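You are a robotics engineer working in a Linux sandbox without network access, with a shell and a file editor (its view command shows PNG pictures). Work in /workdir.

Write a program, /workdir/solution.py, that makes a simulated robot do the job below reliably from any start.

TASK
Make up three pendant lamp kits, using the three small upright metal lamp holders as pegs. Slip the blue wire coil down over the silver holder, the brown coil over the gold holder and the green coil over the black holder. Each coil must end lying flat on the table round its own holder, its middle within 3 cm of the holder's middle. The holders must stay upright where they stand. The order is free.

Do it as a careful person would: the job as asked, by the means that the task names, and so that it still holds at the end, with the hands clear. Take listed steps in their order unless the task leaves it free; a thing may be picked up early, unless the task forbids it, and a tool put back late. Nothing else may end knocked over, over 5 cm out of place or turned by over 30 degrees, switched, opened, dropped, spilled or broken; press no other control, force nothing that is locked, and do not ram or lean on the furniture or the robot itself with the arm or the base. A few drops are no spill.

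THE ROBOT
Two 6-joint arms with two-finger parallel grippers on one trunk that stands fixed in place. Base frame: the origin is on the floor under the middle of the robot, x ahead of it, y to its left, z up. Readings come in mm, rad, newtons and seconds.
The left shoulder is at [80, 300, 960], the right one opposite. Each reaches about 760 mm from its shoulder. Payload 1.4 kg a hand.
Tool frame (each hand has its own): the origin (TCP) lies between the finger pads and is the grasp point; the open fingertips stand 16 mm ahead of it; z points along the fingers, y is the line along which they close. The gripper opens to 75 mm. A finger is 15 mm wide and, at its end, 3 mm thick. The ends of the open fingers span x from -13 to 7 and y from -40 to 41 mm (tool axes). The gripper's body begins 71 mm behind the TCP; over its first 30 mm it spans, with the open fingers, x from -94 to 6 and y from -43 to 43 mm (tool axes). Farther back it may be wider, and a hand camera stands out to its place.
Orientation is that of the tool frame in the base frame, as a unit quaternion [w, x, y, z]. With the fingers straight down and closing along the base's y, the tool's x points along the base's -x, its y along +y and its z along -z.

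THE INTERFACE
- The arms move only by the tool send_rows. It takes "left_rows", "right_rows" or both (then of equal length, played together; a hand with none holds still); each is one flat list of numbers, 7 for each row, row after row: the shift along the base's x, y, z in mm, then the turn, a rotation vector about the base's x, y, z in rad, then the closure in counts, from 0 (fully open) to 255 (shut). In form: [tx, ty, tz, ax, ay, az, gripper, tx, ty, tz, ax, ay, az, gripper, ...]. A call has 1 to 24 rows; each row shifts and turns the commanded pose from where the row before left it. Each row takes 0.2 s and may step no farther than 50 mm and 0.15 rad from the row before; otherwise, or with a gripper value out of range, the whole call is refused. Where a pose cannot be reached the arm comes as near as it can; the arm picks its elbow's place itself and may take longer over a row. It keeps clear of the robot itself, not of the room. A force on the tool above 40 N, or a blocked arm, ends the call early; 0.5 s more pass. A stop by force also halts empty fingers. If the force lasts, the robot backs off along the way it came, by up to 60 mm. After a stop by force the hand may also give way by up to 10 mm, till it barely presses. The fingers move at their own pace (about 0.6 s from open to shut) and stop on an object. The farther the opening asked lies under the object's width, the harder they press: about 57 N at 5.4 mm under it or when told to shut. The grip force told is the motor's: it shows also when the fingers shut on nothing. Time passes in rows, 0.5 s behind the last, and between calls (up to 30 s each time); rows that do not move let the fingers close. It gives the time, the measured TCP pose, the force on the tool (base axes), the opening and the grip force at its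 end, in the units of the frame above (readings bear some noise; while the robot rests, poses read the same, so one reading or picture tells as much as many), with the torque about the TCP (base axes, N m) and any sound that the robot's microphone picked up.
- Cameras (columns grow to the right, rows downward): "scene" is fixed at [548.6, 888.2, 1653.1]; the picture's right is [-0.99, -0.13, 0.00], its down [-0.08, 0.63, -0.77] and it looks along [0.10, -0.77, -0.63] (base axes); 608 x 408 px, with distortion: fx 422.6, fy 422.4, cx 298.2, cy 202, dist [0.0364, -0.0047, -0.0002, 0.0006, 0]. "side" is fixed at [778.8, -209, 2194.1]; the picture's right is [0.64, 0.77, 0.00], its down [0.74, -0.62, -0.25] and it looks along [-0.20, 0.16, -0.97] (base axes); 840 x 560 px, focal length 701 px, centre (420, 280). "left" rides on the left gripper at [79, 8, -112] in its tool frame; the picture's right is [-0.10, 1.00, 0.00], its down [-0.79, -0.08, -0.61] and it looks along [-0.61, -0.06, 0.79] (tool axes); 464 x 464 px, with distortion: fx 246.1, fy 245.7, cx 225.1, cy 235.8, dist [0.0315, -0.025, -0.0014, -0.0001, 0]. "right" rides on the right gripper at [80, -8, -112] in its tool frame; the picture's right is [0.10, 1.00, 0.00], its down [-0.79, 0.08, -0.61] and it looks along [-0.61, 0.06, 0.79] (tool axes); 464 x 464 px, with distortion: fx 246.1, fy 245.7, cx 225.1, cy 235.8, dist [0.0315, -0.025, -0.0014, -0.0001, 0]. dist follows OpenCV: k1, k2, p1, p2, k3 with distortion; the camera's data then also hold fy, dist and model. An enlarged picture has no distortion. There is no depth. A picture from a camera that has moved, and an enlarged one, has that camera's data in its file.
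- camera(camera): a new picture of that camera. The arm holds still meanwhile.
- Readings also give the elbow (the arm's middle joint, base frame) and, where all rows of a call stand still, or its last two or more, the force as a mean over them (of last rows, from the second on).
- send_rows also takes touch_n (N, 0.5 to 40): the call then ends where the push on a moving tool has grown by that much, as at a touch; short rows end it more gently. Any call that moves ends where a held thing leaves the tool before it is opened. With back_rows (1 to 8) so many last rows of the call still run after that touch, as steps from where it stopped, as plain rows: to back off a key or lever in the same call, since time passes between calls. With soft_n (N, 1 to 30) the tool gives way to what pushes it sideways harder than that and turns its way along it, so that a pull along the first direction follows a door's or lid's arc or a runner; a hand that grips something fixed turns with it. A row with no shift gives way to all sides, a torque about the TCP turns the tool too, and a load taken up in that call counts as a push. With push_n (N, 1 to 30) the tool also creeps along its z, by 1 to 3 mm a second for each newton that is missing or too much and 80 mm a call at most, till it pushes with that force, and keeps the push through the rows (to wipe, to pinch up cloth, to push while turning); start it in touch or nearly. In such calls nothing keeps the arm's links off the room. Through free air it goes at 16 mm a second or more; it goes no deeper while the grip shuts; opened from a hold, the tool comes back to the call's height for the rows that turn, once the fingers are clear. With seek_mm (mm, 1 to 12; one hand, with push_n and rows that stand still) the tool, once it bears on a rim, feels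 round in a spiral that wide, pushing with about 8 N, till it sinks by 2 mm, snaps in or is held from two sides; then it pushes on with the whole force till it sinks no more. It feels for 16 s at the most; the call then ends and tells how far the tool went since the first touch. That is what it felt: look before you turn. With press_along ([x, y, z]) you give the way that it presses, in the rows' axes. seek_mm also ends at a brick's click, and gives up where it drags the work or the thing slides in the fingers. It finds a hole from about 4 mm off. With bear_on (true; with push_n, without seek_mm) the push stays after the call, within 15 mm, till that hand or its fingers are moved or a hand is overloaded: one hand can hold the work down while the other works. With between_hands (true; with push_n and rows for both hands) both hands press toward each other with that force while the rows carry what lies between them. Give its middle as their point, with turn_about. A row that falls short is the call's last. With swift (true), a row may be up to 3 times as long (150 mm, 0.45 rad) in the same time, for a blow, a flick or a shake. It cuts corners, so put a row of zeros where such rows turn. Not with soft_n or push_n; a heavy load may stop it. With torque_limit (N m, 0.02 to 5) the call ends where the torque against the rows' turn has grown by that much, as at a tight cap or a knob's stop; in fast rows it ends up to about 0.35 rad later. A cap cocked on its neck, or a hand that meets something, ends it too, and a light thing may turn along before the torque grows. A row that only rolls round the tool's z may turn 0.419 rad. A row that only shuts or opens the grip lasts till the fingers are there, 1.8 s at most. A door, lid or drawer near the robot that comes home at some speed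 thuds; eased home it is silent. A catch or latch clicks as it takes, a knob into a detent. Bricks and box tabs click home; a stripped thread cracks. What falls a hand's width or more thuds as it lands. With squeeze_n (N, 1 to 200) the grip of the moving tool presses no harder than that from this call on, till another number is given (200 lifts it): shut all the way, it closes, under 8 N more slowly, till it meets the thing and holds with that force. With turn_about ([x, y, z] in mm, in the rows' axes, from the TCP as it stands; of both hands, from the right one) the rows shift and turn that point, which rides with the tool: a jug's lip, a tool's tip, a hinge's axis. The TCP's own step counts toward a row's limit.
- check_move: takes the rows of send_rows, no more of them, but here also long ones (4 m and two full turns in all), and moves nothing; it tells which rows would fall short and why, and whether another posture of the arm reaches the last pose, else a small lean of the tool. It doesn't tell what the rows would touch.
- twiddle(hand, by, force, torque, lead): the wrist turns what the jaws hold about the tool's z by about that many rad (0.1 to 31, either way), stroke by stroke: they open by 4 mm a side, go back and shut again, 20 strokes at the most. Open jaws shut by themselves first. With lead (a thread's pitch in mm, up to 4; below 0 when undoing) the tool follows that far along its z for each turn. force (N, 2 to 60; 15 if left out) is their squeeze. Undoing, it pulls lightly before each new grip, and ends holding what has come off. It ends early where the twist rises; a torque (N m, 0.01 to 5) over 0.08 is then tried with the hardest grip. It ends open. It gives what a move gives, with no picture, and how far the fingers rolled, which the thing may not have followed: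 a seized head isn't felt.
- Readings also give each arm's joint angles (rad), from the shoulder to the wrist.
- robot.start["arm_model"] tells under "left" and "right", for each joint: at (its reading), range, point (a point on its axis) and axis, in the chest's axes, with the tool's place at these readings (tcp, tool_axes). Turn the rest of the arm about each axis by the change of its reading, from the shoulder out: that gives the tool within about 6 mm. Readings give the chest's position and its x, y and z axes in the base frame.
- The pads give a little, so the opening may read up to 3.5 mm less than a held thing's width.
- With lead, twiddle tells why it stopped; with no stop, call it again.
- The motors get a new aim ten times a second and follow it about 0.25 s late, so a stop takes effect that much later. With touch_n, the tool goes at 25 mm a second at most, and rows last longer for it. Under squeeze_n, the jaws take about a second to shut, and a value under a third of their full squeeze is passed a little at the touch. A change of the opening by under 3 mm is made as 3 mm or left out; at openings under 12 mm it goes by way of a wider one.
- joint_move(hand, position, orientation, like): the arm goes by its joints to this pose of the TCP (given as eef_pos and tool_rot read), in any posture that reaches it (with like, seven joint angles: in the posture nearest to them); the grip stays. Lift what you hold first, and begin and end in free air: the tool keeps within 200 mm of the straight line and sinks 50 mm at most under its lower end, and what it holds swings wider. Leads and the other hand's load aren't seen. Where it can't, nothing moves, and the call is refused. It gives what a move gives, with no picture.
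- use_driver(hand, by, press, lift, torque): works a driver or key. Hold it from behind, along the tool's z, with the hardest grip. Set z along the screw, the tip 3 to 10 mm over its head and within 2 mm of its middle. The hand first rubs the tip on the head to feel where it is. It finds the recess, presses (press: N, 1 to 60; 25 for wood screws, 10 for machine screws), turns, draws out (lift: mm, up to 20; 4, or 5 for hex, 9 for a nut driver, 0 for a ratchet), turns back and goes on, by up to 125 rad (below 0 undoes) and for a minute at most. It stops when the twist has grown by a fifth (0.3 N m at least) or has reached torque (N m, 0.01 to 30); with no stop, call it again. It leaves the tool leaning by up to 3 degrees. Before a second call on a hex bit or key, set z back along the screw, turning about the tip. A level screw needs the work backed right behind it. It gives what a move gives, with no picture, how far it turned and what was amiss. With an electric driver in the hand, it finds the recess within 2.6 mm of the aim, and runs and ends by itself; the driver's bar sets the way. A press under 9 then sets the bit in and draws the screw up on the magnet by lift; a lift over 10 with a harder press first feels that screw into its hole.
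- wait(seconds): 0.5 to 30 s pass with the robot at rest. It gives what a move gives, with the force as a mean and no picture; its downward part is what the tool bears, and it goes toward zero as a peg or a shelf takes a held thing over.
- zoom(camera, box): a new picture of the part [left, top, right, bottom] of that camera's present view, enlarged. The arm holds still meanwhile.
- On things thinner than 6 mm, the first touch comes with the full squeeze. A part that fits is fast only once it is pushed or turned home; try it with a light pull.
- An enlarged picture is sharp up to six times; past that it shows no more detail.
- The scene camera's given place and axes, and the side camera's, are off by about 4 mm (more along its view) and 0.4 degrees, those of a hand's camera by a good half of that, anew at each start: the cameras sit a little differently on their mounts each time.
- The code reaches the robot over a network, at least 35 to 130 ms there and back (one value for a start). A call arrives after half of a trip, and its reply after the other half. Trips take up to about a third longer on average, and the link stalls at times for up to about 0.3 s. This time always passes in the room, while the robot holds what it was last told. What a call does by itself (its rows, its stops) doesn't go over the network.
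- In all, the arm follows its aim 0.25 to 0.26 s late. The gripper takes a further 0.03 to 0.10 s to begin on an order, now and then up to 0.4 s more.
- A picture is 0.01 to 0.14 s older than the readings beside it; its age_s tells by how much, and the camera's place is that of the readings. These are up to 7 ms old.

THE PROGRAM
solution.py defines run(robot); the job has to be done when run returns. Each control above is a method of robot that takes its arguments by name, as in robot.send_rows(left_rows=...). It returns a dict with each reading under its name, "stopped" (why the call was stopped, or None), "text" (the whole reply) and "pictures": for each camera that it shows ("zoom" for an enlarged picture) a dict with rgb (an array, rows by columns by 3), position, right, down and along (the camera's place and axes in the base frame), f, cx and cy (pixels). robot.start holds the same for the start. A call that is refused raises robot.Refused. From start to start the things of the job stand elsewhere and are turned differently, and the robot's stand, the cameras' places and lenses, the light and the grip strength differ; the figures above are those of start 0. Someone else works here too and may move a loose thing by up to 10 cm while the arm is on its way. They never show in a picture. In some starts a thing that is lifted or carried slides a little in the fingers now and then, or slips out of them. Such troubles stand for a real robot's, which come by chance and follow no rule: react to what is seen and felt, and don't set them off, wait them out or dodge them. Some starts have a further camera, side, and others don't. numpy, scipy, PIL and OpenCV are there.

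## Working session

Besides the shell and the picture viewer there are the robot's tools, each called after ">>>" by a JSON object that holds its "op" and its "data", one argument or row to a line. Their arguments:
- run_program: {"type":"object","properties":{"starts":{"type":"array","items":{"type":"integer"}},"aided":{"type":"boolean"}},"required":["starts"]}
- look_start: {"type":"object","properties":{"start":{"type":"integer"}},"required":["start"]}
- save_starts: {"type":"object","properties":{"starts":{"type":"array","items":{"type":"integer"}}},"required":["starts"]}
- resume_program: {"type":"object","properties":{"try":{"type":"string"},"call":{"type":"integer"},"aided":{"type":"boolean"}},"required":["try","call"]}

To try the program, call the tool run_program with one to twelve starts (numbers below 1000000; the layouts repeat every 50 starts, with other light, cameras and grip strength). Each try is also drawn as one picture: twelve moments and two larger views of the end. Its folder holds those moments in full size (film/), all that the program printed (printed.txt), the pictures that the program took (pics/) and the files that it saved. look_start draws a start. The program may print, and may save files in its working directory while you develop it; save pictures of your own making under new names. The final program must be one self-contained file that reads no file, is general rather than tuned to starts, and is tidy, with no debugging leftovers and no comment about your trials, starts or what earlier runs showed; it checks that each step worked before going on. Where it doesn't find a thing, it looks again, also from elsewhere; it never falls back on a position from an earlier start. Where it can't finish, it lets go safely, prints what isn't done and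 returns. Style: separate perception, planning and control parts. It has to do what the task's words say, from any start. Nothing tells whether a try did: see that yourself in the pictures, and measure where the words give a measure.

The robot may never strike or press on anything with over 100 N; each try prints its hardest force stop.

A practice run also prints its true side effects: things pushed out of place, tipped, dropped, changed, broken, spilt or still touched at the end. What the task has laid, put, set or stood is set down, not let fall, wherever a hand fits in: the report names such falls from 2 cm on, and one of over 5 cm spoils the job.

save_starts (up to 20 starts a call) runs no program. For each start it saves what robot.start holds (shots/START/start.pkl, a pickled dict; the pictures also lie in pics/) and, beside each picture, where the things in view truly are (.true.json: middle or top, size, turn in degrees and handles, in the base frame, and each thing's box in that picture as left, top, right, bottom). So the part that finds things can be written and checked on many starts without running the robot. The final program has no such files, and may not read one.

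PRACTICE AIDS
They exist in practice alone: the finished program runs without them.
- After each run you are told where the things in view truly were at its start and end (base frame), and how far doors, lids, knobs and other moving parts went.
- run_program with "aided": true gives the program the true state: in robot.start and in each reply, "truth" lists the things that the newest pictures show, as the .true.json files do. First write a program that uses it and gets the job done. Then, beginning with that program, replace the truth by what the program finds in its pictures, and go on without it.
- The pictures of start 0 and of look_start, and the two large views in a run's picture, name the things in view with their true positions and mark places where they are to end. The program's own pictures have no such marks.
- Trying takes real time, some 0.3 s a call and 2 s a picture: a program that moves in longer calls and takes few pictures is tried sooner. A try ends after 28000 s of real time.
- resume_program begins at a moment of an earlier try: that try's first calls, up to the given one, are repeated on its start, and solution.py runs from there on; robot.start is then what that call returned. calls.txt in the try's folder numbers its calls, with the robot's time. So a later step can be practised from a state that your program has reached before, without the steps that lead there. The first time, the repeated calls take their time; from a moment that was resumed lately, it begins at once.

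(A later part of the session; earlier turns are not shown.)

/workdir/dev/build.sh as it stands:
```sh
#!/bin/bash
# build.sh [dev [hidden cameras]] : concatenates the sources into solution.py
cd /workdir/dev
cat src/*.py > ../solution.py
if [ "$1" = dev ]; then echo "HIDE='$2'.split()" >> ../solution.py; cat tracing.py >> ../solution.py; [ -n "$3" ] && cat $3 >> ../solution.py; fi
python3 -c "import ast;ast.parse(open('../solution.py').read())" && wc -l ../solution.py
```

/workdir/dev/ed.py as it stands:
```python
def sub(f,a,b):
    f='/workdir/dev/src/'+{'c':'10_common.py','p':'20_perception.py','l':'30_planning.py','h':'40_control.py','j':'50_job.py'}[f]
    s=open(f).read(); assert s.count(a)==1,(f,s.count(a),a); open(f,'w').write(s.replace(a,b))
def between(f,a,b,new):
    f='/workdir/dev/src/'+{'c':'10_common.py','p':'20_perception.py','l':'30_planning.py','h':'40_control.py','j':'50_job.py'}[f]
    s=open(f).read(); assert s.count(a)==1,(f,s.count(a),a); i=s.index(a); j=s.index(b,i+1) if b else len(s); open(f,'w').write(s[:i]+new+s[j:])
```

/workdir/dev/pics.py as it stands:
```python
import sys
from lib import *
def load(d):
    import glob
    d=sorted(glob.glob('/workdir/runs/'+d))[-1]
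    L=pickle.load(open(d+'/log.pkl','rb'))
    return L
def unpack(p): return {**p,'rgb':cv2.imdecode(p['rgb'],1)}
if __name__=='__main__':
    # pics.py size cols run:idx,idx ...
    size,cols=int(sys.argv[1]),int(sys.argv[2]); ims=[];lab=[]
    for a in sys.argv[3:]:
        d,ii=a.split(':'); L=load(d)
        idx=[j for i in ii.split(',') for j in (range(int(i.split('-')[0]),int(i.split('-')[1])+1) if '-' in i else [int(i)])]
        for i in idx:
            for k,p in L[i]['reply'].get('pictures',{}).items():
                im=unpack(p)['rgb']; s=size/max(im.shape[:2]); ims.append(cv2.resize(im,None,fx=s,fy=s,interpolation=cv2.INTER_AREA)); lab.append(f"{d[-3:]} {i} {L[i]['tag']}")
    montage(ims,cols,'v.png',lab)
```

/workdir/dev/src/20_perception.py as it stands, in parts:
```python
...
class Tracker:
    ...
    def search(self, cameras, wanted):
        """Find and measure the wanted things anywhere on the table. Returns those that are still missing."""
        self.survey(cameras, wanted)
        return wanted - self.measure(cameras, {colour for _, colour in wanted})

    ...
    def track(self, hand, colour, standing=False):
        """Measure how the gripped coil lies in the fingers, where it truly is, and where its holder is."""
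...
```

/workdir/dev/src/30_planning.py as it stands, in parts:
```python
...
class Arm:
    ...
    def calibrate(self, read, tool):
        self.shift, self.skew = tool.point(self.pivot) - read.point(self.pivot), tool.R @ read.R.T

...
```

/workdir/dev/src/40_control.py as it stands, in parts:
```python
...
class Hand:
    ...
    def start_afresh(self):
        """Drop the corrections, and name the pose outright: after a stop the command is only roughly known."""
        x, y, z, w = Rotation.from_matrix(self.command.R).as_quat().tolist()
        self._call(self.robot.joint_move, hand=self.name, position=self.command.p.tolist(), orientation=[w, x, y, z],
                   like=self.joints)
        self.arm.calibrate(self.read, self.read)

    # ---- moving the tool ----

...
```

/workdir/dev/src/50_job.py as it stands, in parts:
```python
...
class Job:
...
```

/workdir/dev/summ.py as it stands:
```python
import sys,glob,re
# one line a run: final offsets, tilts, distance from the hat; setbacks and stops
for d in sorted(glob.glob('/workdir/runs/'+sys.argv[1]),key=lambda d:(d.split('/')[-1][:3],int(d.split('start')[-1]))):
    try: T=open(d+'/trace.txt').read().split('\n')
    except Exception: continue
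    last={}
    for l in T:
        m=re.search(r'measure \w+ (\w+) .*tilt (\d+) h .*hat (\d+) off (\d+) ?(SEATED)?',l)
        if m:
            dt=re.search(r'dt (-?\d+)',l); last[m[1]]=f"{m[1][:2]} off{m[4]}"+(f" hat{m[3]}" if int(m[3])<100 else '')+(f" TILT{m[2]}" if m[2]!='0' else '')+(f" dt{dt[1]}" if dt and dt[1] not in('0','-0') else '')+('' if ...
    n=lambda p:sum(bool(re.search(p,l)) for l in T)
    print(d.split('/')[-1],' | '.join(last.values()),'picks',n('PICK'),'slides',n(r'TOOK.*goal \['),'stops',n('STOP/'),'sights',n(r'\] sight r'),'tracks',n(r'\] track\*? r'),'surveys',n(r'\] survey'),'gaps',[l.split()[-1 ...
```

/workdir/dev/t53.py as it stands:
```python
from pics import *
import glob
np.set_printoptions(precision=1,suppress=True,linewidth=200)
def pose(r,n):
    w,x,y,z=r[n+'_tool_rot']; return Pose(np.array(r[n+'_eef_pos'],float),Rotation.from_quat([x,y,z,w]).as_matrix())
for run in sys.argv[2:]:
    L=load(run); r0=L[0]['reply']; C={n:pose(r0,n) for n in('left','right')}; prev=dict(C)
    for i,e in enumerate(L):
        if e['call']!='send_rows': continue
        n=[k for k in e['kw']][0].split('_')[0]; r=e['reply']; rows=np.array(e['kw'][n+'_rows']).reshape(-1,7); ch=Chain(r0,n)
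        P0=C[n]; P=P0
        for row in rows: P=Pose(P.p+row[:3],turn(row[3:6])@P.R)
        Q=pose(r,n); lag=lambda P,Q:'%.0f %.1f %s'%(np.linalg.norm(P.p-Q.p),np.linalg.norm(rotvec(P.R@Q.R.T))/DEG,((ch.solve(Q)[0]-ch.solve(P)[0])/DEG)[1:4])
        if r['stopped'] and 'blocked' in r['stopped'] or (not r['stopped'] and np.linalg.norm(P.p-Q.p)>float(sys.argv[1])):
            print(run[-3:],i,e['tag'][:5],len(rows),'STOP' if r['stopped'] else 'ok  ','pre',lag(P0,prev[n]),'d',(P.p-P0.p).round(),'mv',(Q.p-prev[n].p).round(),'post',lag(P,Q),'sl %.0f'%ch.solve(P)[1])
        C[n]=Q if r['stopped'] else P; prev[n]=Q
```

```bash
cd /workdir/dev; diff -rq src src_v3b; cp src_v3b/* src/; sed -i "s/^sub('p'/sub('l'/; s/^between('p'/between('l'/" p4.py; python3 p4.py && ./build.sh dev && grep -n "_wrap" tracing.py | cut -c1-140 | tail -14 && python3 t7.py
```

```text
Files src/10_common.py and src_v3b/10_common.py differ
1793 ../solution.py
33:def _wrap(cls,name,after=None):
61:_wrap(Tracker,'survey',lambda s,r,cams,wanted:_say('survey',cams[0].name,len(wanted),{c:v.centre[:2] for c,v in s.world.coils.items()},{c
62:_wrap(Tracker,'measure',_meas)
63:_wrap(Job,'next_pick',lambda s,r:r and _say('PICK',_pick(r)))
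64:_wrap(Job,'take',lambda s,r,h,p:_say('TOOK',_pick(r),'gap',h.gap))
65:_wrap(Tracker,'sight_coil',lambda s,r,h,c:_say('sight',_rel(s,c,s.world.coils[c]),f'tie {s.world.ties[c]/DEG:.0f}',_skew(h)))
66:_wrap(Tracker,'track',lambda s,r,h,c,standing=False:_say('track'+'*'*standing,_rel(s,c,h.coil),_skew(h),'grip',h.grip.p,h.grip.R[0,2].rou
68:_wrap(Job,'hook_on',lambda s,r,h,c,k:_say('HOOKED',r,f'heading {k.heading/DEG:.0f} tilt {k.tilt/DEG:.0f} depth {k.depth:.0f} aside {k.asi
69:for _n in('straddle','park','transit','run','slide','put_back','deliver','find'): _wrap(Job,_n)
70:for _n in('lift','carry','rock','release','close'): _wrap(Hand,_n)
71:_wrap(Tracker,'confirm_coil')
74:_wrap(Hand,'follow',_fol)
75:_wrap(Hand,'nudge',lambda s,r,w:_say('nudge',w,'lead',s.lead))
0 gr r c1.1 s1 l8 h30>13 a40 d72,0 sl143 | br r c1.3 s-1 l16 h-19>6 a40 d72,0 sl143 | bl l c2.3 s1 l32 h47>-2 a40 d72,0 sl88 |  2s
1 gr r c0.9 s-1 l8 h-38>-22 a40 d72,0 sl106 | bl l c1.1 s1 l8 h25>8 a40 d72,0 sl154 | br r c3.5 s-1 l40 h-11>-2 a40 d72,0 sl64 |  2s
2 bl l c0.7 s-1 l0 h-3>2 a40 d72,0 sl81 | br l c2.3 s1 l32 h19>-6 a44 d72,0 sl46 | gr r c2.7 s1 l8 h30>32 a40 d76,-12 sl105 hat78 |  2s
3 gr r c0.8 s1 l8 h23>2 a40 d72,0 sl46 | bl l c1.0 s-1 l16 h-34>-20 a40 d72,0 sl54 | br r c1.0 s-1 l16 h-11>5 a40 d72,0 sl131 |  3s
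4 bl l c0.9 s1 l0 h-3>-2 a40 d72,0 sl186 | gr r c1.0 s-1 l16 h-26>-10 a40 d72,0 sl67 | br r c2.0 s-1 l32 h-16>10 a40 d72,0 sl82 |  2s
5 bl l c0.8 s1 l8 h9>-0 a40 d72,0 sl121 | br l c1.2 s1 l16 h-2>-19 a40 d72,0 sl159 | gr r c1.3 s1 l0 h-15>1 a40 d78,-3 sl169 hat81 |  2s
6 bl l c0.8 s1 l0 h-14>-9 a40 d72,0 sl105 | gr r c1.1 s1 l8 h28>4 a40 d72,-6 sl43 hat83 | br r c2.3 s-1 l32 h-36>1 a40 d72,0 sl69 |  2s
7 bl l c0.7 s1 l0 h-0>-3 a40 d72,0 sl59 | br l c1.3 s1 l8 h8>-21 a44 d72,0 sl48 | gr r c2.9 s1 l8 h49>19 a44 d68,-15 sl43 hat79 |  3s
8 gr r c0.8 s-1 l0 h22>13 a40 d72,0 sl95 | bl l c1.1 s-1 l16 h-47>-21 a40 d72,0 sl87 | br r c4.9 s1 l32 h92>27 a52 d72,0 sl28 |  2s
9 bl l c0.7 s1 l0 h-26>-15 a40 d72,0 sl123 | br r c1.0 s-1 l16 h11>20 a40 d72,0 sl133 | gr r c2.0 s1 l8 h50>48 a40 d68,-12 sl70 hat82 |  3s
10 bl l c0.7 s1 l0 h11>10 a40 d72,0 sl199 | gr r c1.3 s-1 l0 h2>11 a40 d70,-9 sl49 hat82 | br r c1.5 s-1 l24 h3>16 a40 d72,0 sl45 |  2s
11 gr r c0.7 s1 l0 h-12>-3 a40 d72,0 sl127 | bl l c0.9 s1 l8 h17>5 a40 d72,0 sl189 | br r c2.2 s-1 l32 h-18>10 a40 d72,0 sl48 |  2s
12 bl l c0.8 s1 l0 h-25>-22 a40 d72,0 sl186 | gr r c1.1 s-1 l16 h-34>-17 a40 d72,0 sl106 | br r c1.9 s-1 l32 h3>9 a40 d72,0 sl65 |  2s
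13 bl l c0.8 s-1 l8 h-48>-32 a40 d72,0 sl177 | br r c1.8 s-1 l0 h35>25 a48 d72,0 sl41 | gr r c2.2 s1 l8 h35>18 a40 d68,-12 sl50 hat79 |  3s
14 bl l c0.8 s-1 l0 h-6>-0 a40 d72,0 sl44 | gr r c0.8 s1 l0 h3>8 a40 d72,0 sl56 | br r c1.7 s-1 l24 h-7>11 a40 d72,0 sl38 |  3s
15 bl l c0.7 s-1 l0 h3>1 a40 d72,0 sl159 | gr r c0.8 s1 l0 h-0>8 a40 d72,0 sl116 | br r c1.1 s1 l16 h63>42 a40 d72,0 sl57 |  3s
16 gr r c0.8 s-1 l8 h-16>-13 a40 d72,0 sl248 | br r c1.1 s-1 l16 h-8>11 a40 d72,0 sl85 | bl l c1.4 s1 l24 h38>16 a40 d72,0 sl137 |  2s
17 gr r c0.7 s1 l0 h-12>-11 a40 d72,0 sl179 | br r c1.0 s-1 l16 h0>13 a40 d72,0 sl107 | bl l c1.3 s1 l16 h21>9 a40 d72,0 sl98 |  2s
18 gr r c0.8 s1 l8 h14>0 a40 d72,0 sl141 | bl l c0.9 s-1 l8 h-52>-30 a40 d72,0 sl82 | br r c4.0 s-1 l24 h5>7 a52 d72,0 sl27 |  3s
19 bl l c0.7 s-1 l0 h-14>-11 a40 d72,0 sl192 | gr r c1.0 s-1 l8 h-13>-7 a40 d72,0 sl149 | br r c4.0 s-1 l16 h-26>6 a56 d72,0 sl35 |  3s
```

```bash
cd /workdir/dev; python3 - <<'E'
from ed import *
sub('h','''        x, y, z, w = Rotation.from_matrix(self.command.R).as_quat().tolist()
''','''        self.arm.calibrate(self.read, self.read)
        x, y, z, w = Rotation.from_matrix(self.command.R).as_quat().tolist()
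''')
sub('h','''                   like=self.joints)
        self.arm.calibrate(self.read, self.read)
''','''                   like=self.joints)
''')
E
./build.sh dev
```

```text
1793 ../solution.py
```

>>> {"op": "run_program", "data": {
  "starts": [608,503,519,500],
  "aided": true
}}

```text
start 608: the program ran to its end; ended at 78 s after 39 calls; force stops 0; side effects: wire coil is still touched; picture: runs/041_start608/film.png
truly, at the start (base frame, mm): wire coil middle [540.0, 209.0, 895.0], turned 177.0 degrees; store table top [680.0, -50.0, 880.0], turned -90.0 degrees; wire coil middle [543.0, -26.0, 895.0], turned 0.0 degrees; wire coil middle [474.0, -243.0, 895.0], turned 53.0 degrees; lamp holder middle [710.0, -246.0, 911.0], turned -180.0 degrees; lamp holder middle [713.0, 242.0, 911.0], turned -180.0 degrees
truly, at the end (base frame, mm): wire coil middle [540.0, 209.0, 895.0], turned 177.0 degrees; store table top [680.0, -50.0, 880.0], turned -90.0 degrees; wire coil middle [543.0, -26.0, 895.0], turned 0.0 degrees; wire coil middle [641.0, -244.0, 940.0], turned 68.0 degrees; lamp holder middle [710.0, -246.0, 911.0], turned -180.0 degrees; lamp holder middle [779.0, -38.0, 911.0], turned -180.0 degrees; hard hat middle [840.0, -470.0, 950.0], turned -180.0 degrees
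CRASH e:_say('track'+'*'*standing,_rel(s,c,h.coil),_skew(h),'grip',h.grip.p,h.grip.R[0,2].round(2),'gap',h.gap,f'sl {h.arm.chain.solve(h.command)[1]:.0f}'))
                                                                     ~~~^~~~~~~~~
TypeError: can't multiply sequence by non-int of type 'numpy.bool'

start 503: the program ran to its end; ended at 88 s after 39 calls; force stops 0; side effects: wire coil is still touched; picture: runs/041_start503/film.png
truly, at the start (base frame, mm): wire coil middle [521.0, 274.0, 895.0], turned 60.0 degrees; store table top [680.0, -100.0, 880.0], turned -90.0 degrees; wire coil middle [467.0, -84.0, 895.0], turned 99.0 degrees; wire coil middle [452.0, -311.0, 895.0], turned -19.0 degrees; lamp holder middle [627.0, -77.0, 911.0], turned -180.0 degrees; lamp holder middle [749.0, 253.0, 911.0], turned -180.0 degrees
truly, at the end (base frame, mm): wire coil middle [521.0, 274.0, 895.0], turned 60.0 degrees; store table top [680.0, -100.0, 880.0], turned -90.0 degrees; wire coil middle [467.0, -84.0, 895.0], turned 99.0 degrees; wire coil middle [701.0, -285.0, 941.0], turned -19.0 degrees; lamp holder middle [767.0, -271.0, 911.0], turned -180.0 degrees; lamp holder middle [627.0, -77.0, 911.0], turned -180.0 degrees; hard hat middle [840.0, -520.0, 950.0], turned -180.0 degrees
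CRASH e:_say('track'+'*'*standing,_rel(s,c,h.coil),_skew(h),'grip',h.grip.p,h.grip.R[0,2].round(2),'gap',h.gap,f'sl {h.arm.chain.solve(h.command)[1]:.0f}'))
                                                                     ~~~^~~~~~~~~
TypeError: can't multiply sequence by non-int of type 'numpy.bool'

start 519: the program ran to its end; ended at 83 s after 41 calls; force stops 0; side effects: wire coil is still touched; picture: runs/041_start519/film.png
truly, at the start (base frame, mm): wire coil middle [441.0, 153.0, 895.0], turned 85.0 degrees; store table top [680.0, -100.0, 880.0], turned -90.0 degrees; wire coil middle [459.0, -63.0, 895.0], turned 24.0 degrees; wire coil middle [512.0, -273.0, 895.0], turned 168.0 degrees; lamp holder middle [592.0, 270.0, 911.0], turned -180.0 degrees; lamp holder middle [649.0, -372.0, 911.0], turned -180.0 degrees
truly, at the end (base frame, mm): wire coil middle [518.0, 253.0, 941.0], turned 73.0 degrees; store table top [680.0, -100.0, 880.0], turned -90.0 degrees; wire coil middle [459.0, -63.0, 895.0], turned 24.0 degrees; wire coil middle [512.0, -273.0, 895.0], turned 168.0 degrees; lamp holder middle [592.0, 270.0, 911.0], turned -180.0 degrees; lamp holder middle [649.0, -372.0, 911.0], turned -180.0 degrees
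CRASH e:_say('track'+'*'*standing,_rel(s,c,h.coil),_skew(h),'grip',h.grip.p,h.grip.R[0,2].round(2),'gap',h.gap,f'sl {h.arm.chain.solve(h.command)[1]:.0f}'))
                                                                     ~~~^~~~~~~~~
TypeError: can't multiply sequence by non-int of type 'numpy.bool'

start 500: the program ran to its end; ended at 87 s after 40 calls; force stops 0; side effects: wire coil is still touched; picture: runs/041_start500/film.png
truly, at the start (base frame, mm): wire coil middle [559.0, 102.0, 895.0], turned 177.0 degrees; store table top [680.0, -100.0, 880.0], turned -90.0 degrees; wire coil middle [487.0, -95.0, 895.0], turned -98.0 degrees; wire coil middle [507.0, -322.0, 895.0], turned 107.0 degrees; lamp holder middle [643.0, -334.0, 911.0], turned -180.0 degrees; lamp holder middle [613.0, -76.0, 911.0], turned -180.0 degrees; lamp holder middle [698.0, 96.0, 911.0], turned -180.0 degrees
truly, at the end (base frame, mm): wire coil middle [559.0, 102.0, 895.0], turned 177.0 degrees; store table top [680.0, -100.0, 880.0], turned -90.0 degrees; wire coil middle [487.0, -95.0, 895.0], turned -98.0 degrees; wire coil middle [568.0, -351.0, 940.0], turned 85.0 degrees; lamp holder middle [643.0, -334.0, 911.0], turned -180.0 degrees; lamp holder middle [613.0, -76.0, 911.0], turned -180.0 degrees; hard hat middle [840.0, -520.0, 950.0], turned -180.0 degrees
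CRASH e:_say('track'+'*'*standing,_rel(s,c,h.coil),_skew(h),'grip',h.grip.p,h.grip.R[0,2].round(2),'gap',h.gap,f'sl {h.arm.chain.solve(h.command)[1]:.0f}'))
                                                                     ~~~^~~~~~~~~
TypeError: can't multiply sequence by non-int of type 'numpy.bool'
```

```bash
cd /workdir/dev; sed -i "s/'track'+'\*'\*standing/'track'+'*'*int(standing)/" tracing.py; ./build.sh dev
```

```text
1793 ../solution.py
```

>>> {"op": "run_program", "data": {
  "starts": [608,503,519,500],
  "aided": true
}}

```text
start 608: the program ran to its end; ended at 302 s after 147 calls; force stops 0; side effects: none; picture: runs/042_start608/film.png
truly, at the start (base frame, mm): wire coil middle [540.0, 209.0, 895.0], turned 177.0 degrees; store table top [680.0, -50.0, 880.0], turned -90.0 degrees; wire coil middle [543.0, -26.0, 895.0], turned 0.0 degrees; wire coil middle [474.0, -243.0, 895.0], turned 53.0 degrees; lamp holder middle [710.0, -246.0, 911.0], turned -180.0 degrees; lamp holder middle [713.0, 242.0, 911.0], turned -180.0 degrees
truly, at the end (base frame, mm): wire coil middle [726.0, 240.0, 895.0], turned 158.0 degrees; store table top [680.0, -50.0, 880.0], turned -90.0 degrees; wire coil middle [784.0, -41.0, 895.0], turned 14.0 degrees; wire coil middle [719.0, -245.0, 895.0], turned 64.0 degrees

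start 503: the program ran to its end; ended at 307 s after 139 calls; force stops 0; side effects: none; picture: runs/042_start503/film.png
truly, at the start (base frame, mm): wire coil middle [521.0, 274.0, 895.0], turned 60.0 degrees; store table top [680.0, -100.0, 880.0], turned -90.0 degrees; wire coil middle [467.0, -84.0, 895.0], turned 99.0 degrees; wire coil middle [452.0, -311.0, 895.0], turned -19.0 degrees; lamp holder middle [627.0, -77.0, 911.0], turned -180.0 degrees; lamp holder middle [749.0, 253.0, 911.0], turned -180.0 degrees
truly, at the end (base frame, mm): wire coil middle [759.0, 251.0, 895.0], turned 35.0 degrees; store table top [680.0, -100.0, 880.0], turned -90.0 degrees; wire coil middle [631.0, -73.0, 895.0], turned 118.0 degrees; wire coil middle [778.0, -275.0, 895.0], turned -14.0 degrees

start 519: the program ran to its end; ended at 383 s after 175 calls; force stops 0; side effects: none; picture: runs/042_start519/film.png
truly, at the start (base frame, mm): wire coil middle [441.0, 153.0, 895.0], turned 85.0 degrees; store table top [680.0, -100.0, 880.0], turned -90.0 degrees; wire coil middle [459.0, -63.0, 895.0], turned 24.0 degrees; wire coil middle [512.0, -273.0, 895.0], turned 168.0 degrees; lamp holder middle [592.0, 270.0, 911.0], turned -180.0 degrees; lamp holder middle [649.0, -372.0, 911.0], turned -180.0 degrees
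truly, at the end (base frame, mm): wire coil middle [598.0, 282.0, 895.0], turned 77.0 degrees; store table top [680.0, -100.0, 880.0], turned -90.0 degrees; wire coil middle [823.0, -108.0, 895.0], turned 25.0 degrees; wire coil middle [657.0, -374.0, 895.0], turned -177.0 degrees; lamp holder middle [592.0, 270.0, 911.0], turned -180.0 degrees; lamp holder middle [649.0, -372.0, 911.0], turned -180.0 degrees
A setback with the brown coil: stopped in row 13 (right hand): the held thing left the tool; the commanded pose is now the measured one.

start 500: the program ran to its end; ended at 523 s after 234 calls; force stops 0; side effects: none; picture: runs/042_start500/film.png
truly, at the start (base frame, mm): wire coil middle [559.0, 102.0, 895.0], turned 177.0 degrees; store table top [680.0, -100.0, 880.0], turned -90.0 degrees; wire coil middle [487.0, -95.0, 895.0], turned -98.0 degrees; wire coil middle [507.0, -322.0, 895.0], turned 107.0 degrees; lamp holder middle [643.0, -334.0, 911.0], turned -180.0 degrees; lamp holder middle [613.0, -76.0, 911.0], turned -180.0 degrees; lamp holder middle [698.0, 96.0, 911.0], turned -180.0 degrees
truly, at the end (base frame, mm): wire coil middle [704.0, 95.0, 895.0], turned -155.0 degrees; store table top [680.0, -100.0, 880.0], turned -90.0 degrees; wire coil middle [619.0, -76.0, 895.0], turned -121.0 degrees; wire coil middle [642.0, -336.0, 895.0], turned 80.0 degrees; lamp holder middle [643.0, -334.0, 911.0], turned -180.0 degrees
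A setback with the green coil: stopped in row 5 (right hand): the held thing left the tool; the commanded pose is now the measured one.
A setback with the blue coil: stopped in row 10 (left hand): the held thing left the tool; the commanded pose is now the measured one.
A setback with the blue coil: stopped in row 8 (left hand): the held thing left the tool; the commanded pose is now the measured one.
```

```bash
cd /workdir/dev; python3 summ.py '042*'; cat > t56.py <<'E'
# compact view of the stand-and-push phase
import sys,glob,re
for d in sorted(glob.glob('/workdir/runs/'+sys.argv[1])):
    out=''
    for l in open(d+'/trace.txt'):
        if 'TOOK' in l: out+='\n'+d[-3:]+' '+l.split('TOOK')[1].split()[0][:2]+':'
        elif m:=re.search(r'\]\s+carry \d+ off \[([^\]]*)\]',l): out+=' C('+','.join('%.0f'%float(v) for v in m[1].split())+')'
        elif m:=re.search(r'track(\*?) ring .* tilt (\d+) h (-?\d+)(?:.* dt (-?\d+))?',l): out+=f" t{m[1]}{m[2]}/{m[3]}"
        elif m:=re.search(r'nudge \[([^\]]*)\] lead \[([^\]]*)\]',l): out+=' n('+','.join('%.0f'%float(v) for v in m[1].split()[:2])+')L('+','.join('%.0f'%float(v) for v in m[2].split())+')'
        elif 'HOOKED' in l: out+=' '+re.sub(r'heading|tilt |depth |aside ','',l.split('HOOKED')[1].strip())
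        elif 'STOP/' in l: out+=' STOP'+l.split('):')[1][:14]
    print(out.strip())
E
python3 t56.py '042*'; python3 t53.py 45 042_start608 042_start519 | cut -c1-150
```

```text
042_start500 bl off6 | br off6 | gr off2 picks 6 slides 0 stops 3 sights 6 tracks 14 surveys 1 gaps ['21.8', '21.8', '21.8', '21.8', '21.8', '21.8']  cpu 249
042_start503 bl off10 | br off6 | gr off12 picks 3 slides 0 stops 0 sights 3 tracks 11 surveys 1 gaps ['22.1', '22.1', '22.1']  cpu 147
042_start519 bl off13 | br off12 | gr off9 picks 4 slides 0 stops 1 sights 4 tracks 13 surveys 1 gaps ['24.8', '22.9', '22.0', '22.0']  cpu 175
042_start608 bl off13 | br off4 | gr off9 picks 3 slides 0 stops 0 sights 4 tracks 12 surveys 1 gaps ['22.4', '21.9', '21.9']  cpu 151
500 gr: t0/20 STOP the held thin
500 gr: t0/19 C(3,-4,8) t*41/-0 n(35,13)L(8,5,5) t*41/1 n(5,3)L(8,5,5) t*41/0 True  13 40 72 0 room 16
500 br: t1/20 C(-2,-4,-0) t*40/1 n(34,32)L(13,12,14) t*39/1 n(7,8)L(13,13,14) t*39/1 True  38 40 72 0 room 15
500 bl: STOP the held thin
500 bl: t0/24 STOP the held thin
500 bl: t0/19 C(-1,2,3) t*39/1 n(33,-32)L(12,-12,13) t*39/2 n(5,-10)L(10,-14,13) t*38/2 True  -42 40 72 0 room 15
503 gr: t0/22 C(-3,2,4) t*39/1 n(43,11)L(15,3,12) t*39/1 n(7,7)L(15,6,12) t*39/1 True  10 40 72 0 room 15
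503 br: t1/20 C(-3,1,2) t*39/-2 n(42,3)L(12,2,12) t*39/-1 True  5 40 72 0 room 14
503 bl: t0/20 C(-1,-0,4) t*40/1 n(41,9)L(15,4,12) t*39/1 n(8,5)L(15,6,11) t*39/2 True  12 40 72 0 room 15
519 bl: t1/24 C(-6,-2,-1) t*39/2 n(47,16)L(16,3,16) t*39/2 n(10,4)L(15,4,16) t*39/2 True  5 40 72 0 room 17
519 gr: t1/19 C(-3,2,0) t*39/-1 n(44,-8)L(19,-6,13) t*39/-1 n(11,-4)L(17,-6,13) t*39/-1 True  -15 40 72 0 room 18
519 br: t0/20 STOP the held thin
519 br: t1/19 C(-2,-1,-3) t*50/-0 n(46,-2)L(13,-0,21) t*50/-1 n(10,-2)L(14,-2,21) t*50/-0 True  -3 52 72 0 room 15
608 gr: t2/17 C(-1,0,2) t*41/1 n(40,7)L(15,2,12) t*40/1 n(9,0)L(15,1,12) t*40/1 True  -3 40 72 0 room 16
608 bl: t1/22 C(-2,-0,4) t*39/0 n(43,7)L(16,4,11) t*39/0 n(8,4)L(16,5,11) t*39/1 True  3 40 72 0 room 17
608 br: t0/21 C(-2,1,-1) t*47/-1 n(40,-6)L(11,0,18) t*47/-1 n(7,-1)L(11,-0,18) t*47/-1 True  -4 48 72 0 room 16
519 150 carry 12 ok   pre 42 7.6 [2.8 1.3 3. ] d [ 77. -16.  27.] mv [ 71. -13.  23.] post 47 8.9 [1.6 1.7 4.7] sl 51
```

```bash
cd /workdir/dev; cat > inj1.py <<'E'

_ho=Job.hook_on; _cnt={}
def _ho2(self,hand,colour,hook):
    r=_ho(self,hand,colour,hook); _cnt[colour]=_cnt.get(colour,0)+1
    return r and (colour=='blue' or _cnt[colour]>3)
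Job.hook_on=_ho2
E
./build.sh dev "" inj1.py
```

```text
1799 ../solution.py
```

>>> {"op": "run_program", "data": {
  "starts": [608,519,507],
  "aided": true
}}

```text
start 608: the program ran to its end; ended at 551 s after 287 calls; force stops 0; side effects: none; picture: runs/043_start608/film.png
truly, at the start (base frame, mm): wire coil middle [540.0, 209.0, 895.0], turned 177.0 degrees; store table top [680.0, -50.0, 880.0], turned -90.0 degrees; wire coil middle [543.0, -26.0, 895.0], turned 0.0 degrees; wire coil middle [474.0, -243.0, 895.0], turned 53.0 degrees; lamp holder middle [710.0, -246.0, 911.0], turned -180.0 degrees; lamp holder middle [713.0, 242.0, 911.0], turned -180.0 degrees
truly, at the end (base frame, mm): wire coil middle [724.0, 238.0, 895.0], turned 158.0 degrees; store table top [680.0, -50.0, 880.0], turned -90.0 degrees; wire coil middle [795.0, -36.0, 895.0], turned -33.0 degrees; wire coil middle [717.0, -250.0, 895.0], turned 32.0 degrees
A setback with the green coil: it couldn't be lined up with its holder.
A setback with the brown coil: it couldn't be lined up with its holder.

start 519: the program ran to its end; ended at 635 s after 315 calls; force stops 0; side effects: none; picture: runs/043_start519/film.png
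truly, at the start (base frame, mm): wire coil middle [441.0, 153.0, 895.0], turned 85.0 degrees; store table top [680.0, -100.0, 880.0], turned -90.0 degrees; wire coil middle [459.0, -63.0, 895.0], turned 24.0 degrees; wire coil middle [512.0, -273.0, 895.0], turned 168.0 degrees; lamp holder middle [592.0, 270.0, 911.0], turned -180.0 degrees; lamp holder middle [649.0, -372.0, 911.0], turned -180.0 degrees
truly, at the end (base frame, mm): wire coil middle [598.0, 276.0, 895.0], turned 76.0 degrees; store table top [680.0, -100.0, 880.0], turned -90.0 degrees; wire coil middle [819.0, -121.0, 895.0], turned -41.0 degrees; wire coil middle [654.0, -375.0, 895.0], turned 146.0 degrees; lamp holder middle [592.0, 270.0, 911.0], turned -180.0 degrees; lamp holder middle [649.0, -372.0, 911.0], turned -180.0 degrees
A setback with the green coil: it couldn't be lined up with its holder.
A setback with the brown coil: stopped in row 12 (right hand): the held thing left the tool; the commanded pose is now the measured one.
A setback with the brown coil: it couldn't be lined up with its holder.

start 507: the program ran to its end; ended at 597 s after 314 calls; force stops 0; side effects: none; picture: runs/043_start507/film.png
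truly, at the start (base frame, mm): wire coil middle [466.0, 340.0, 895.0], turned -166.0 degrees; store table top [630.0, -50.0, 880.0], turned -90.0 degrees; wire coil middle [455.0, 98.0, 895.0], turned -118.0 degrees; wire coil middle [496.0, -303.0, 895.0], turned 96.0 degrees
truly, at the end (base frame, mm): wire coil middle [754.0, 262.0, 895.0], turned -165.0 degrees; store table top [630.0, -50.0, 880.0], turned -90.0 degrees; wire coil middle [740.0, 47.0, 895.0], turned -97.0 degrees; wire coil middle [780.0, -252.0, 895.0], turned 123.0 degrees
A setback with the brown coil: it couldn't be lined up with its holder.
A setback with the green coil: it couldn't be lined up with its holder.
```

```bash
cd /workdir/dev; python3 summ.py '043*'; python3 t56.py '043*' | sed 's/L([^)]*)//g' | cut -c1-330; grep -h "measure" ../runs/043_start507/trace.txt | cut -c13-150 | sed 's/err.*dt//' | tail -12
```

```text
043_start507 bl off10 | br off9 | gr off20 hat75 picks 5 slides 0 stops 0 sights 7 tracks 36 surveys 1 gaps ['22.7', '21.9', '22.4', '21.9', '22.1']  cpu 243
043_start519 bl off8 | br off4 | gr off7 picks 6 slides 0 stops 1 sights 6 tracks 33 surveys 1 gaps ['24.8', '22.6', '22.6', '22.3', '22.0', '22.0']  cpu 255
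043_start608 bl off12 | br off16 | gr off8 picks 5 slides 0 stops 0 sights 6 tracks 33 surveys 1 gaps ['22.4', '21.9', '21.9', '21.9', '21.9']  cpu 237
507 bl: t0/22 C(-0,1,2) t*39/1 n(43,-6) t*39/2 n(6,-1) t*39/2 True  -3 40 72 0 room 18
507 br: t1/25 C(-4,-1,5) t*42/1 n(44,-3) t*42/0 n(10,6) t*42/1 True  -13 44 72 0 room 16 C(-6,-0,2) t*42/0 n(44,-18) t*42/0 n(7,-2) t*42/0 True  -21 44 72 0 room 18 C(-5,0,2) t*43/0 n(43,-15) t*42/0 n(8,-2) t*42/1 True  -21 44 72 0 room 16 C(1,-0,7)
507 br: t0/22 C(-4,0,3) t*42/1 n(41,-17) t*41/1 n(6,-9) t*41/1 n(-1,-6) t*41/1 n(-2,-5) t*42/1 True  -29 44 72 0 room 17
507 gr: t1/25 C(-2,-4,4) t*43/1 n(45,18) t*42/1 n(8,8) t*42/1 True  19 44 68 -15 room 14 C(-4,-2,2) t*43/1 n(42,6) t*43/1 n(7,6) t*43/1 True  11 44 68 -15 room 15 C(-3,0,3) t*43/1 n(44,2) t*42/1 n(8,3) t*42/1 True  11 44 68 -15 room 13 C(0,0,4)
507 gr: t1/19 C(-0,-0,5) t*43/1 n(42,5) t*42/1 n(8,7) t*42/1 n(-0,6) t*42/1 n(-1,6) t*42/1 True  11 44 68 -15 room 15
519 bl: t1/27 C(-5,-2,-0) t*39/2 n(46,16) t*40/1 n(9,-2) t*40/1 True  5 40 72 0 room 16
519 gr: t1/19 C(-2,2,1) t*40/1 n(43,-12) t*39/0 n(11,-7) t*39/0 True  -15 40 72 0 room 18 C(-2,1,1) t*40/1 n(42,-1) t*39/1 n(8,1) t*39/0 True  -7 40 72 0 room 15 C(-2,-0,2) t*40/1 n(42,-1) t*39/0 n(11,-1) t*39/-0 True  -7 40 72 0 room 17 C(1,-2,5)
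519 gr: t1/18 C(1,2,4) t*39/1 n(44,-4) t*38/1 n(11,-3) t*38/1 True  -7 40 72 0 room 15
519 br: t1/17 STOP the held thin
519 br: t0/21 C(-3,1,-0) t*53/-1 n(46,-5) t*52/-1 n(8,-4) t*52/-1 True  -3 56 72 0 room 14 C(-2,1,1) t*55/-1 n(42,-0) t*55/-1 n(8,-3) t*55/-1 True  -3 56 72 0 room 16 C(-1,-0,0) t*55/-1 n(41,-1) t*54/-1 n(8,-2) t*55/-1 True  -3 56 72 0 room 17 C(2,-1,9)
519 br: t0/20 C(-1,-1,3) t*55/-2 n(33,25) t*55/-2 n(4,7) t*56/-2 True  29 56 72 0 room 19
608 gr: t2/17 C(-1,0,3) t*40/1 n(41,5) t*40/1 n(9,-1) t*40/1 True  -3 40 72 0 room 15 C(-2,2,2) t*40/1 n(42,3) t*39/1 n(8,0) t*39/1 True  5 40 72 0 room 16 C(-3,0,2) t*40/1 n(42,5) t*39/1 n(8,1) t*39/1 True  5 40 72 0 room 16 C(3,1,3)
608 gr: t1/20 C(-4,-2,-2) t*39/1 n(45,16) t*39/-0 n(7,6) t*39/0 True  13 40 72 0 room 16
608 bl: t1/23 C(-2,-1,3) t*39/1 n(44,6) t*39/0 n(8,3) t*39/0 True  3 40 72 0 room 16
608 br: t0/24 C(-2,1,-0) t*47/-1 n(40,-3) t*47/-1 n(8,-1) t*47/-1 True  -4 48 72 0 room 16 C(-2,-1,0) t*48/-1 n(40,1) t*47/-1 n(9,-3) t*47/-2 True  -4 48 72 0 room 16 C(-0,-2,-0) t*48/-1 n(38,-0) t*48/-1 n(9,-4) t*48/-1 True  -4 48 72 0 room 16 C(6,-0,5)
608 br: t0/18 C(-4,0,1) t*46/1 n(38,26) t*46/0 n(2,12) t*46/0 n(-2,6) t*46/1 True  36 48 72 0 room 17
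measure scene blue ['coil', 'holder'] ring [751.2 260.5 894.5] tilt 0 h 0  0 holder [741.4 259.4] RELERR [0.8 0.1] 
measure scene brown ['coil', 'holder'] ring [457.3 100.3 894.5] tilt 0 h 0  0 holder [727.2  47. ] RELERR [1.1 0.3]
measure scene green ['coil', 'holder'] ring [ 492.3 -303.7  894.5] tilt 0 h 0  0 holder [ 762.7 -268.8] RELERR [0.6
measure scene blue ['coil', 'holder'] ring [751.2 260.5 894.5] tilt 0 h 0  0 holder [741.9 259.5] RELERR [0.3 0. ] 
measure scene brown ['coil', 'holder'] ring [736.1  47.3 894.5] tilt 0 h 0  0 holder [726.9  46.8] RELERR [0.2 1.5]
measure scene green ['coil', 'holder'] ring [ 492.1 -303.8  894.5] tilt 0 h 0  0 holder [ 762.7 -268.6] RELERR [ 0.
measure scene blue ['coil', 'holder'] ring [751.2 260.6 894.5] tilt 0 h 0  0 holder [741.9 259.7] RELERR [ 0.4 -0.2
measure scene brown ['coil', 'holder'] ring [736.2  47.3 894.5] tilt 0 h 0  0 holder [727.2  46.9] RELERR [0.1 1.4]
measure scene green ['coil', 'holder'] ring [ 496.5 -301.3  894.5] tilt 0 h 0  0 holder [ 762.7 -269. ] RELERR [ 0.
measure scene blue ['coil', 'holder'] ring [751.2 260.7 894.5] tilt 0 h 0  0 holder [741.6 259.5] RELERR [0.6 0.2] 
measure scene brown ['coil', 'holder'] ring [736.2  47.1 894.5] tilt 0 h 0  0 holder [726.9  47.2] RELERR [0.3 0.9]
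measure scene green ['coil', 'holder'] ring [ 775.7 -253.1  894.5] tilt 0 h 0  0 holder [ 763.  -268.8] RELERR [-0.
```

```bash
cd /workdir/dev; cp -r src src_v4a; ./build.sh dev
```

```text
1793 ../solution.py
```

>>> {"op": "run_program", "data": {
  "starts": [651,652,653,654,655,656,657,658,659,660,661,662],
  "aided": true
}}

```text
start 651: the program ran to its end; ended at 362 s after 168 calls; force stops 0; side effects: none; picture: runs/044_start651/film.png
truly, at the start (base frame, mm): wire coil middle [508.0, 239.0, 895.0], turned 0.0 degrees; store table top [680.0, -100.0, 880.0], turned -90.0 degrees; wire coil middle [564.0, 26.0, 895.0], turned -147.0 degrees; wire coil middle [505.0, -320.0, 895.0], turned -21.0 degrees; lamp holder middle [627.0, 225.0, 911.0], turned -180.0 degrees; lamp holder middle [681.0, -362.0, 911.0], turned -180.0 degrees
truly, at the end (base frame, mm): wire coil middle [631.0, 229.0, 895.0], turned 8.0 degrees; store table top [680.0, -100.0, 880.0], turned -90.0 degrees; wire coil middle [726.0, -126.0, 895.0], turned -116.0 degrees; wire coil middle [689.0, -360.0, 895.0], turned -2.0 degrees; lamp holder middle [627.0, 225.0, 911.0], turned -180.0 degrees; lamp holder middle [681.0, -362.0, 911.0], turned -180.0 degrees

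start 652: the program ran to its end; ended at 415 s after 202 calls; force stops 0; side effects: none; picture: runs/044_start652/film.png
truly, at the start (base frame, mm): wire coil middle [464.0, 222.0, 895.0], turned -93.0 degrees; store table top [630.0, -50.0, 880.0], turned -90.0 degrees; wire coil middle [488.0, -32.0, 895.0], turned -167.0 degrees; wire coil middle [477.0, -256.0, 895.0], turned 73.0 degrees; lamp holder middle [626.0, -379.0, 911.0], turned -180.0 degrees; lamp holder middle [722.0, 321.0, 911.0], turned -180.0 degrees
truly, at the end (base frame, mm): wire coil middle [727.0, 318.0, 895.0], turned -105.0 degrees; store table top [630.0, -50.0, 880.0], turned -90.0 degrees; wire coil middle [748.0, 15.0, 895.0], turned 151.0 degrees; wire coil middle [622.0, -375.0, 895.0], turned 90.0 degrees; lamp holder middle [626.0, -379.0, 911.0], turned -180.0 degrees
A setback with the blue coil: stopped in row 8 (left hand): the held thing left the tool; the commanded pose is now the measured one.
A setback with the green coil: it slid down in the fingers.

start 653: the program ran to its end; ended at 307 s after 154 calls; force stops 0; side effects: none; picture: runs/044_start653/film.png
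truly, at the start (base frame, mm): wire coil middle [521.0, 274.0, 895.0], turned 60.0 degrees; store table top [680.0, -100.0, 880.0], turned -90.0 degrees; wire coil middle [467.0, -84.0, 895.0], turned 99.0 degrees; wire coil middle [452.0, -311.0, 895.0], turned -19.0 degrees; lamp holder middle [627.0, -77.0, 911.0], turned -180.0 degrees; lamp holder middle [749.0, 253.0, 911.0], turned -180.0 degrees
truly, at the end (base frame, mm): wire coil middle [755.0, 250.0, 895.0], turned 33.0 degrees; store table top [680.0, -100.0, 880.0], turned -90.0 degrees; wire coil middle [633.0, -78.0, 895.0], turned 119.0 degrees; wire coil middle [770.0, -278.0, 895.0], turned -14.0 degrees

start 654: the program ran to its end; ended at 368 s after 171 calls; force stops 0; side effects: none; picture: runs/044_start654/film.png
truly, at the start (base frame, mm): wire coil middle [475.0, 300.0, 895.0], turned -172.0 degrees; store table top [680.0, -50.0, 880.0], turned -90.0 degrees; wire coil middle [512.0, -13.0, 895.0], turned -171.0 degrees; wire coil middle [533.0, -256.0, 895.0], turned 109.0 degrees; lamp holder middle [610.0, 278.0, 911.0], turned -180.0 degrees; lamp holder middle [733.0, -230.0, 911.0], turned -180.0 degrees
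truly, at the end (base frame, mm): wire coil middle [618.0, 285.0, 895.0], turned -165.0 degrees; store table top [680.0, -50.0, 880.0], turned -90.0 degrees; wire coil middle [671.0, 2.0, 895.0], turned -147.0 degrees; wire coil middle [741.0, -228.0, 895.0], turned 92.0 degrees; lamp holder middle [610.0, 278.0, 911.0], turned -180.0 degrees
truly, parts that move: top tool cabinet drawer slides from 0 (shut) to 375 (open) mm: 0 at the start, 0 to 0 on the way, 0 at the end
A setback with the green coil: stopped in row 10 (right hand): the held thing left the tool; the commanded pose is now the measured one.

start 655: the program ran to its end; ended at 313 s after 147 calls; force stops 0; side effects: none; picture: runs/044_start655/film.png
truly, at the start (base frame, mm): wire coil middle [463.0, 214.0, 895.0], turned 104.0 degrees; store table top [630.0, -50.0, 880.0], turned -90.0 degrees; wire coil middle [442.0, 3.0, 895.0], turned -87.0 degrees; wire coil middle [465.0, -282.0, 895.0], turned 89.0 degrees; lamp holder middle [620.0, -366.0, 911.0], turned -180.0 degrees; lamp holder middle [673.0, 212.0, 911.0], turned -180.0 degrees; lamp holder middle [580.0, 33.0, 911.0], turned -180.0 degrees
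truly, at the end (base frame, mm): wire coil middle [681.0, 216.0, 895.0], turned 114.0 degrees; store table top [630.0, -50.0, 880.0], turned -90.0 degrees; wire coil middle [593.0, 37.0, 895.0], turned -54.0 degrees; wire coil middle [620.0, -364.0, 895.0], turned 84.0 degrees; lamp holder middle [620.0, -366.0, 911.0], turned -180.0 degrees

start 656: the program ran to its end; ended at 402 s after 182 calls; force stops 0; side effects: none; picture: runs/044_start656/film.png
truly, at the start (base frame, mm): wire coil middle [479.0, 304.0, 895.0], turned -59.0 degrees; store table top [630.0, -50.0, 880.0], turned -90.0 degrees; wire coil middle [544.0, -50.0, 895.0], turned -163.0 degrees; wire coil middle [458.0, -296.0, 895.0], turned -85.0 degrees; lamp holder middle [690.0, 205.0, 911.0], turned -180.0 degrees
truly, at the end (base frame, mm): wire coil middle [692.0, 205.0, 895.0], turned -50.0 degrees; store table top [630.0, -50.0, 880.0], turned -90.0 degrees; wire coil middle [699.0, -8.0, 895.0], turned 158.0 degrees; wire coil middle [773.0, -250.0, 895.0], turned -104.0 degrees
A setback with the brown coil: stopped in row 6 (right hand): the held thing left the tool; the commanded pose is now the measured one.
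A setback with the brown coil: stopped in row 10 (right hand): the held thing left the tool; the commanded pose is now the measured one.

start 657: the program ran to its end; ended at 389 s after 183 calls; force stops 0; side effects: none; picture: runs/044_start657/film.png
truly, at the start (base frame, mm): wire coil middle [466.0, 340.0, 895.0], turned -166.0 degrees; store table top [630.0, -50.0, 880.0], turned -90.0 degrees; wire coil middle [455.0, 98.0, 895.0], turned -118.0 degrees; wire coil middle [496.0, -303.0, 895.0], turned 96.0 degrees
truly, at the end (base frame, mm): wire coil middle [749.0, 264.0, 895.0], turned -163.0 degrees; store table top [630.0, -50.0, 880.0], turned -90.0 degrees; wire coil middle [732.0, 38.0, 895.0], turned -138.0 degrees; wire coil middle [765.0, -248.0, 895.0], turned 89.0 degrees

start 658: the program ran to its end; ended at 301 s after 145 calls; force stops 0; side effects: none; picture: runs/044_start658/film.png
truly, at the start (base frame, mm): wire coil middle [540.0, 209.0, 895.0], turned 177.0 degrees; store table top [680.0, -50.0, 880.0], turned -90.0 degrees; wire coil middle [543.0, -26.0, 895.0], turned 0.0 degrees; wire coil middle [474.0, -243.0, 895.0], turned 53.0 degrees; lamp holder middle [710.0, -246.0, 911.0], turned -180.0 degrees; lamp holder middle [713.0, 242.0, 911.0], turned -180.0 degrees
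truly, at the end (base frame, mm): wire coil middle [720.0, 236.0, 895.0], turned 158.0 degrees; store table top [680.0, -50.0, 880.0], turned -90.0 degrees; wire coil middle [785.0, -42.0, 895.0], turned 14.0 degrees; wire coil middle [715.0, -248.0, 895.0], turned 62.0 degrees

start 659: the program ran to its end; ended at 321 s after 148 calls; force stops 0; side effects: none; picture: runs/044_start659/film.png
truly, at the start (base frame, mm): wire coil middle [415.0, 199.0, 895.0], turned 87.0 degrees; store table top [580.0, -50.0, 880.0], turned -90.0 degrees; wire coil middle [441.0, -15.0, 895.0], turned 21.0 degrees; wire coil middle [410.0, -240.0, 895.0], turned 82.0 degrees; lamp holder middle [678.0, 227.0, 911.0], turned -180.0 degrees; lamp holder middle [600.0, -11.0, 911.0], turned -180.0 degrees
truly, at the end (base frame, mm): wire coil middle [689.0, 226.0, 895.0], turned 71.0 degrees; store table top [580.0, -50.0, 880.0], turned -90.0 degrees; wire coil middle [612.0, -1.0, 895.0], turned 35.0 degrees; wire coil middle [642.0, -280.0, 895.0], turned 69.0 degrees; lamp holder middle [638.0, -292.0, 911.0], turned -180.0 degrees

start 660: the program ran to its end; ended at 406 s after 178 calls; force stops 0; side effects: none; picture: runs/044_start660/film.png
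truly, at the start (base frame, mm): wire coil middle [423.0, 232.0, 895.0], turned -58.0 degrees; store table top [630.0, -50.0, 880.0], turned -90.0 degrees; wire coil middle [485.0, -13.0, 895.0], turned 76.0 degrees; wire coil middle [421.0, -244.0, 895.0], turned 138.0 degrees; lamp holder middle [584.0, 319.0, 911.0], turned -180.0 degrees
truly, at the end (base frame, mm): wire coil middle [583.0, 325.0, 895.0], turned -31.0 degrees; store table top [630.0, -50.0, 880.0], turned -90.0 degrees; wire coil middle [722.0, -4.0, 895.0], turned 83.0 degrees; wire coil middle [764.0, -243.0, 895.0], turned 126.0 degrees; lamp holder middle [584.0, 319.0, 911.0], turned -180.0 degrees
A setback with the blue coil: it slid down in the fingers.

start 661: the program ran to its end; ended at 429 s after 199 calls; force stops 1, the hardest at 40 N; side effects: none; picture: runs/044_start661/film.png
truly, at the start (base frame, mm): wire coil middle [459.0, 277.0, 895.0], turned -33.0 degrees; store table top [680.0, -50.0, 880.0], turned -90.0 degrees; wire coil middle [542.0, -13.0, 895.0], turned 96.0 degrees; wire coil middle [467.0, -275.0, 895.0], turned 112.0 degrees; lamp holder middle [605.0, 270.0, 911.0], turned -180.0 degrees; lamp holder middle [676.0, -241.0, 911.0], turned -180.0 degrees
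truly, at the end (base frame, mm): wire coil middle [606.0, 267.0, 895.0], turned -27.0 degrees; wire coil middle [699.0, 19.0, 895.0], turned 76.0 degrees; wire coil middle [683.0, -241.0, 895.0], turned 119.0 degrees; lamp holder middle [605.0, 270.0, 911.0], turned -180.0 degrees; top tool cabinet drawer middle [-100.0, -641.0, 872.0], slid to 0.0 (shut 0.0, open 375.0)
truly, parts that move: top tool cabinet drawer slides from 0 (shut) to 375 (open) mm: 0 at the start, 0 to 0 on the way, 0 at the end
A setback with the blue coil: it slid down in the fingers.

start 662: the program ran to its end; ended at 317 s after 148 calls; force stops 0; side effects: none; picture: runs/044_start662/film.png
truly, at the start (base frame, mm): wire coil middle [462.0, 221.0, 895.0], turned -176.0 degrees; store table top [680.0, -100.0, 880.0], turned -90.0 degrees; wire coil middle [519.0, -54.0, 895.0], turned -61.0 degrees; wire coil middle [532.0, -374.0, 895.0], turned 163.0 degrees; lamp holder middle [599.0, 168.0, 911.0], turned -180.0 degrees; lamp holder middle [696.0, -315.0, 911.0], turned -180.0 degrees
truly, at the end (base frame, mm): wire coil middle [603.0, 171.0, 895.0], turned -169.0 degrees; store table top [680.0, -100.0, 880.0], turned -90.0 degrees; wire coil middle [715.0, -87.0, 895.0], turned -29.0 degrees; wire coil middle [706.0, -312.0, 895.0], turned -177.0 degrees; lamp holder middle [599.0, 168.0, 911.0], turned -180.0 degrees
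```

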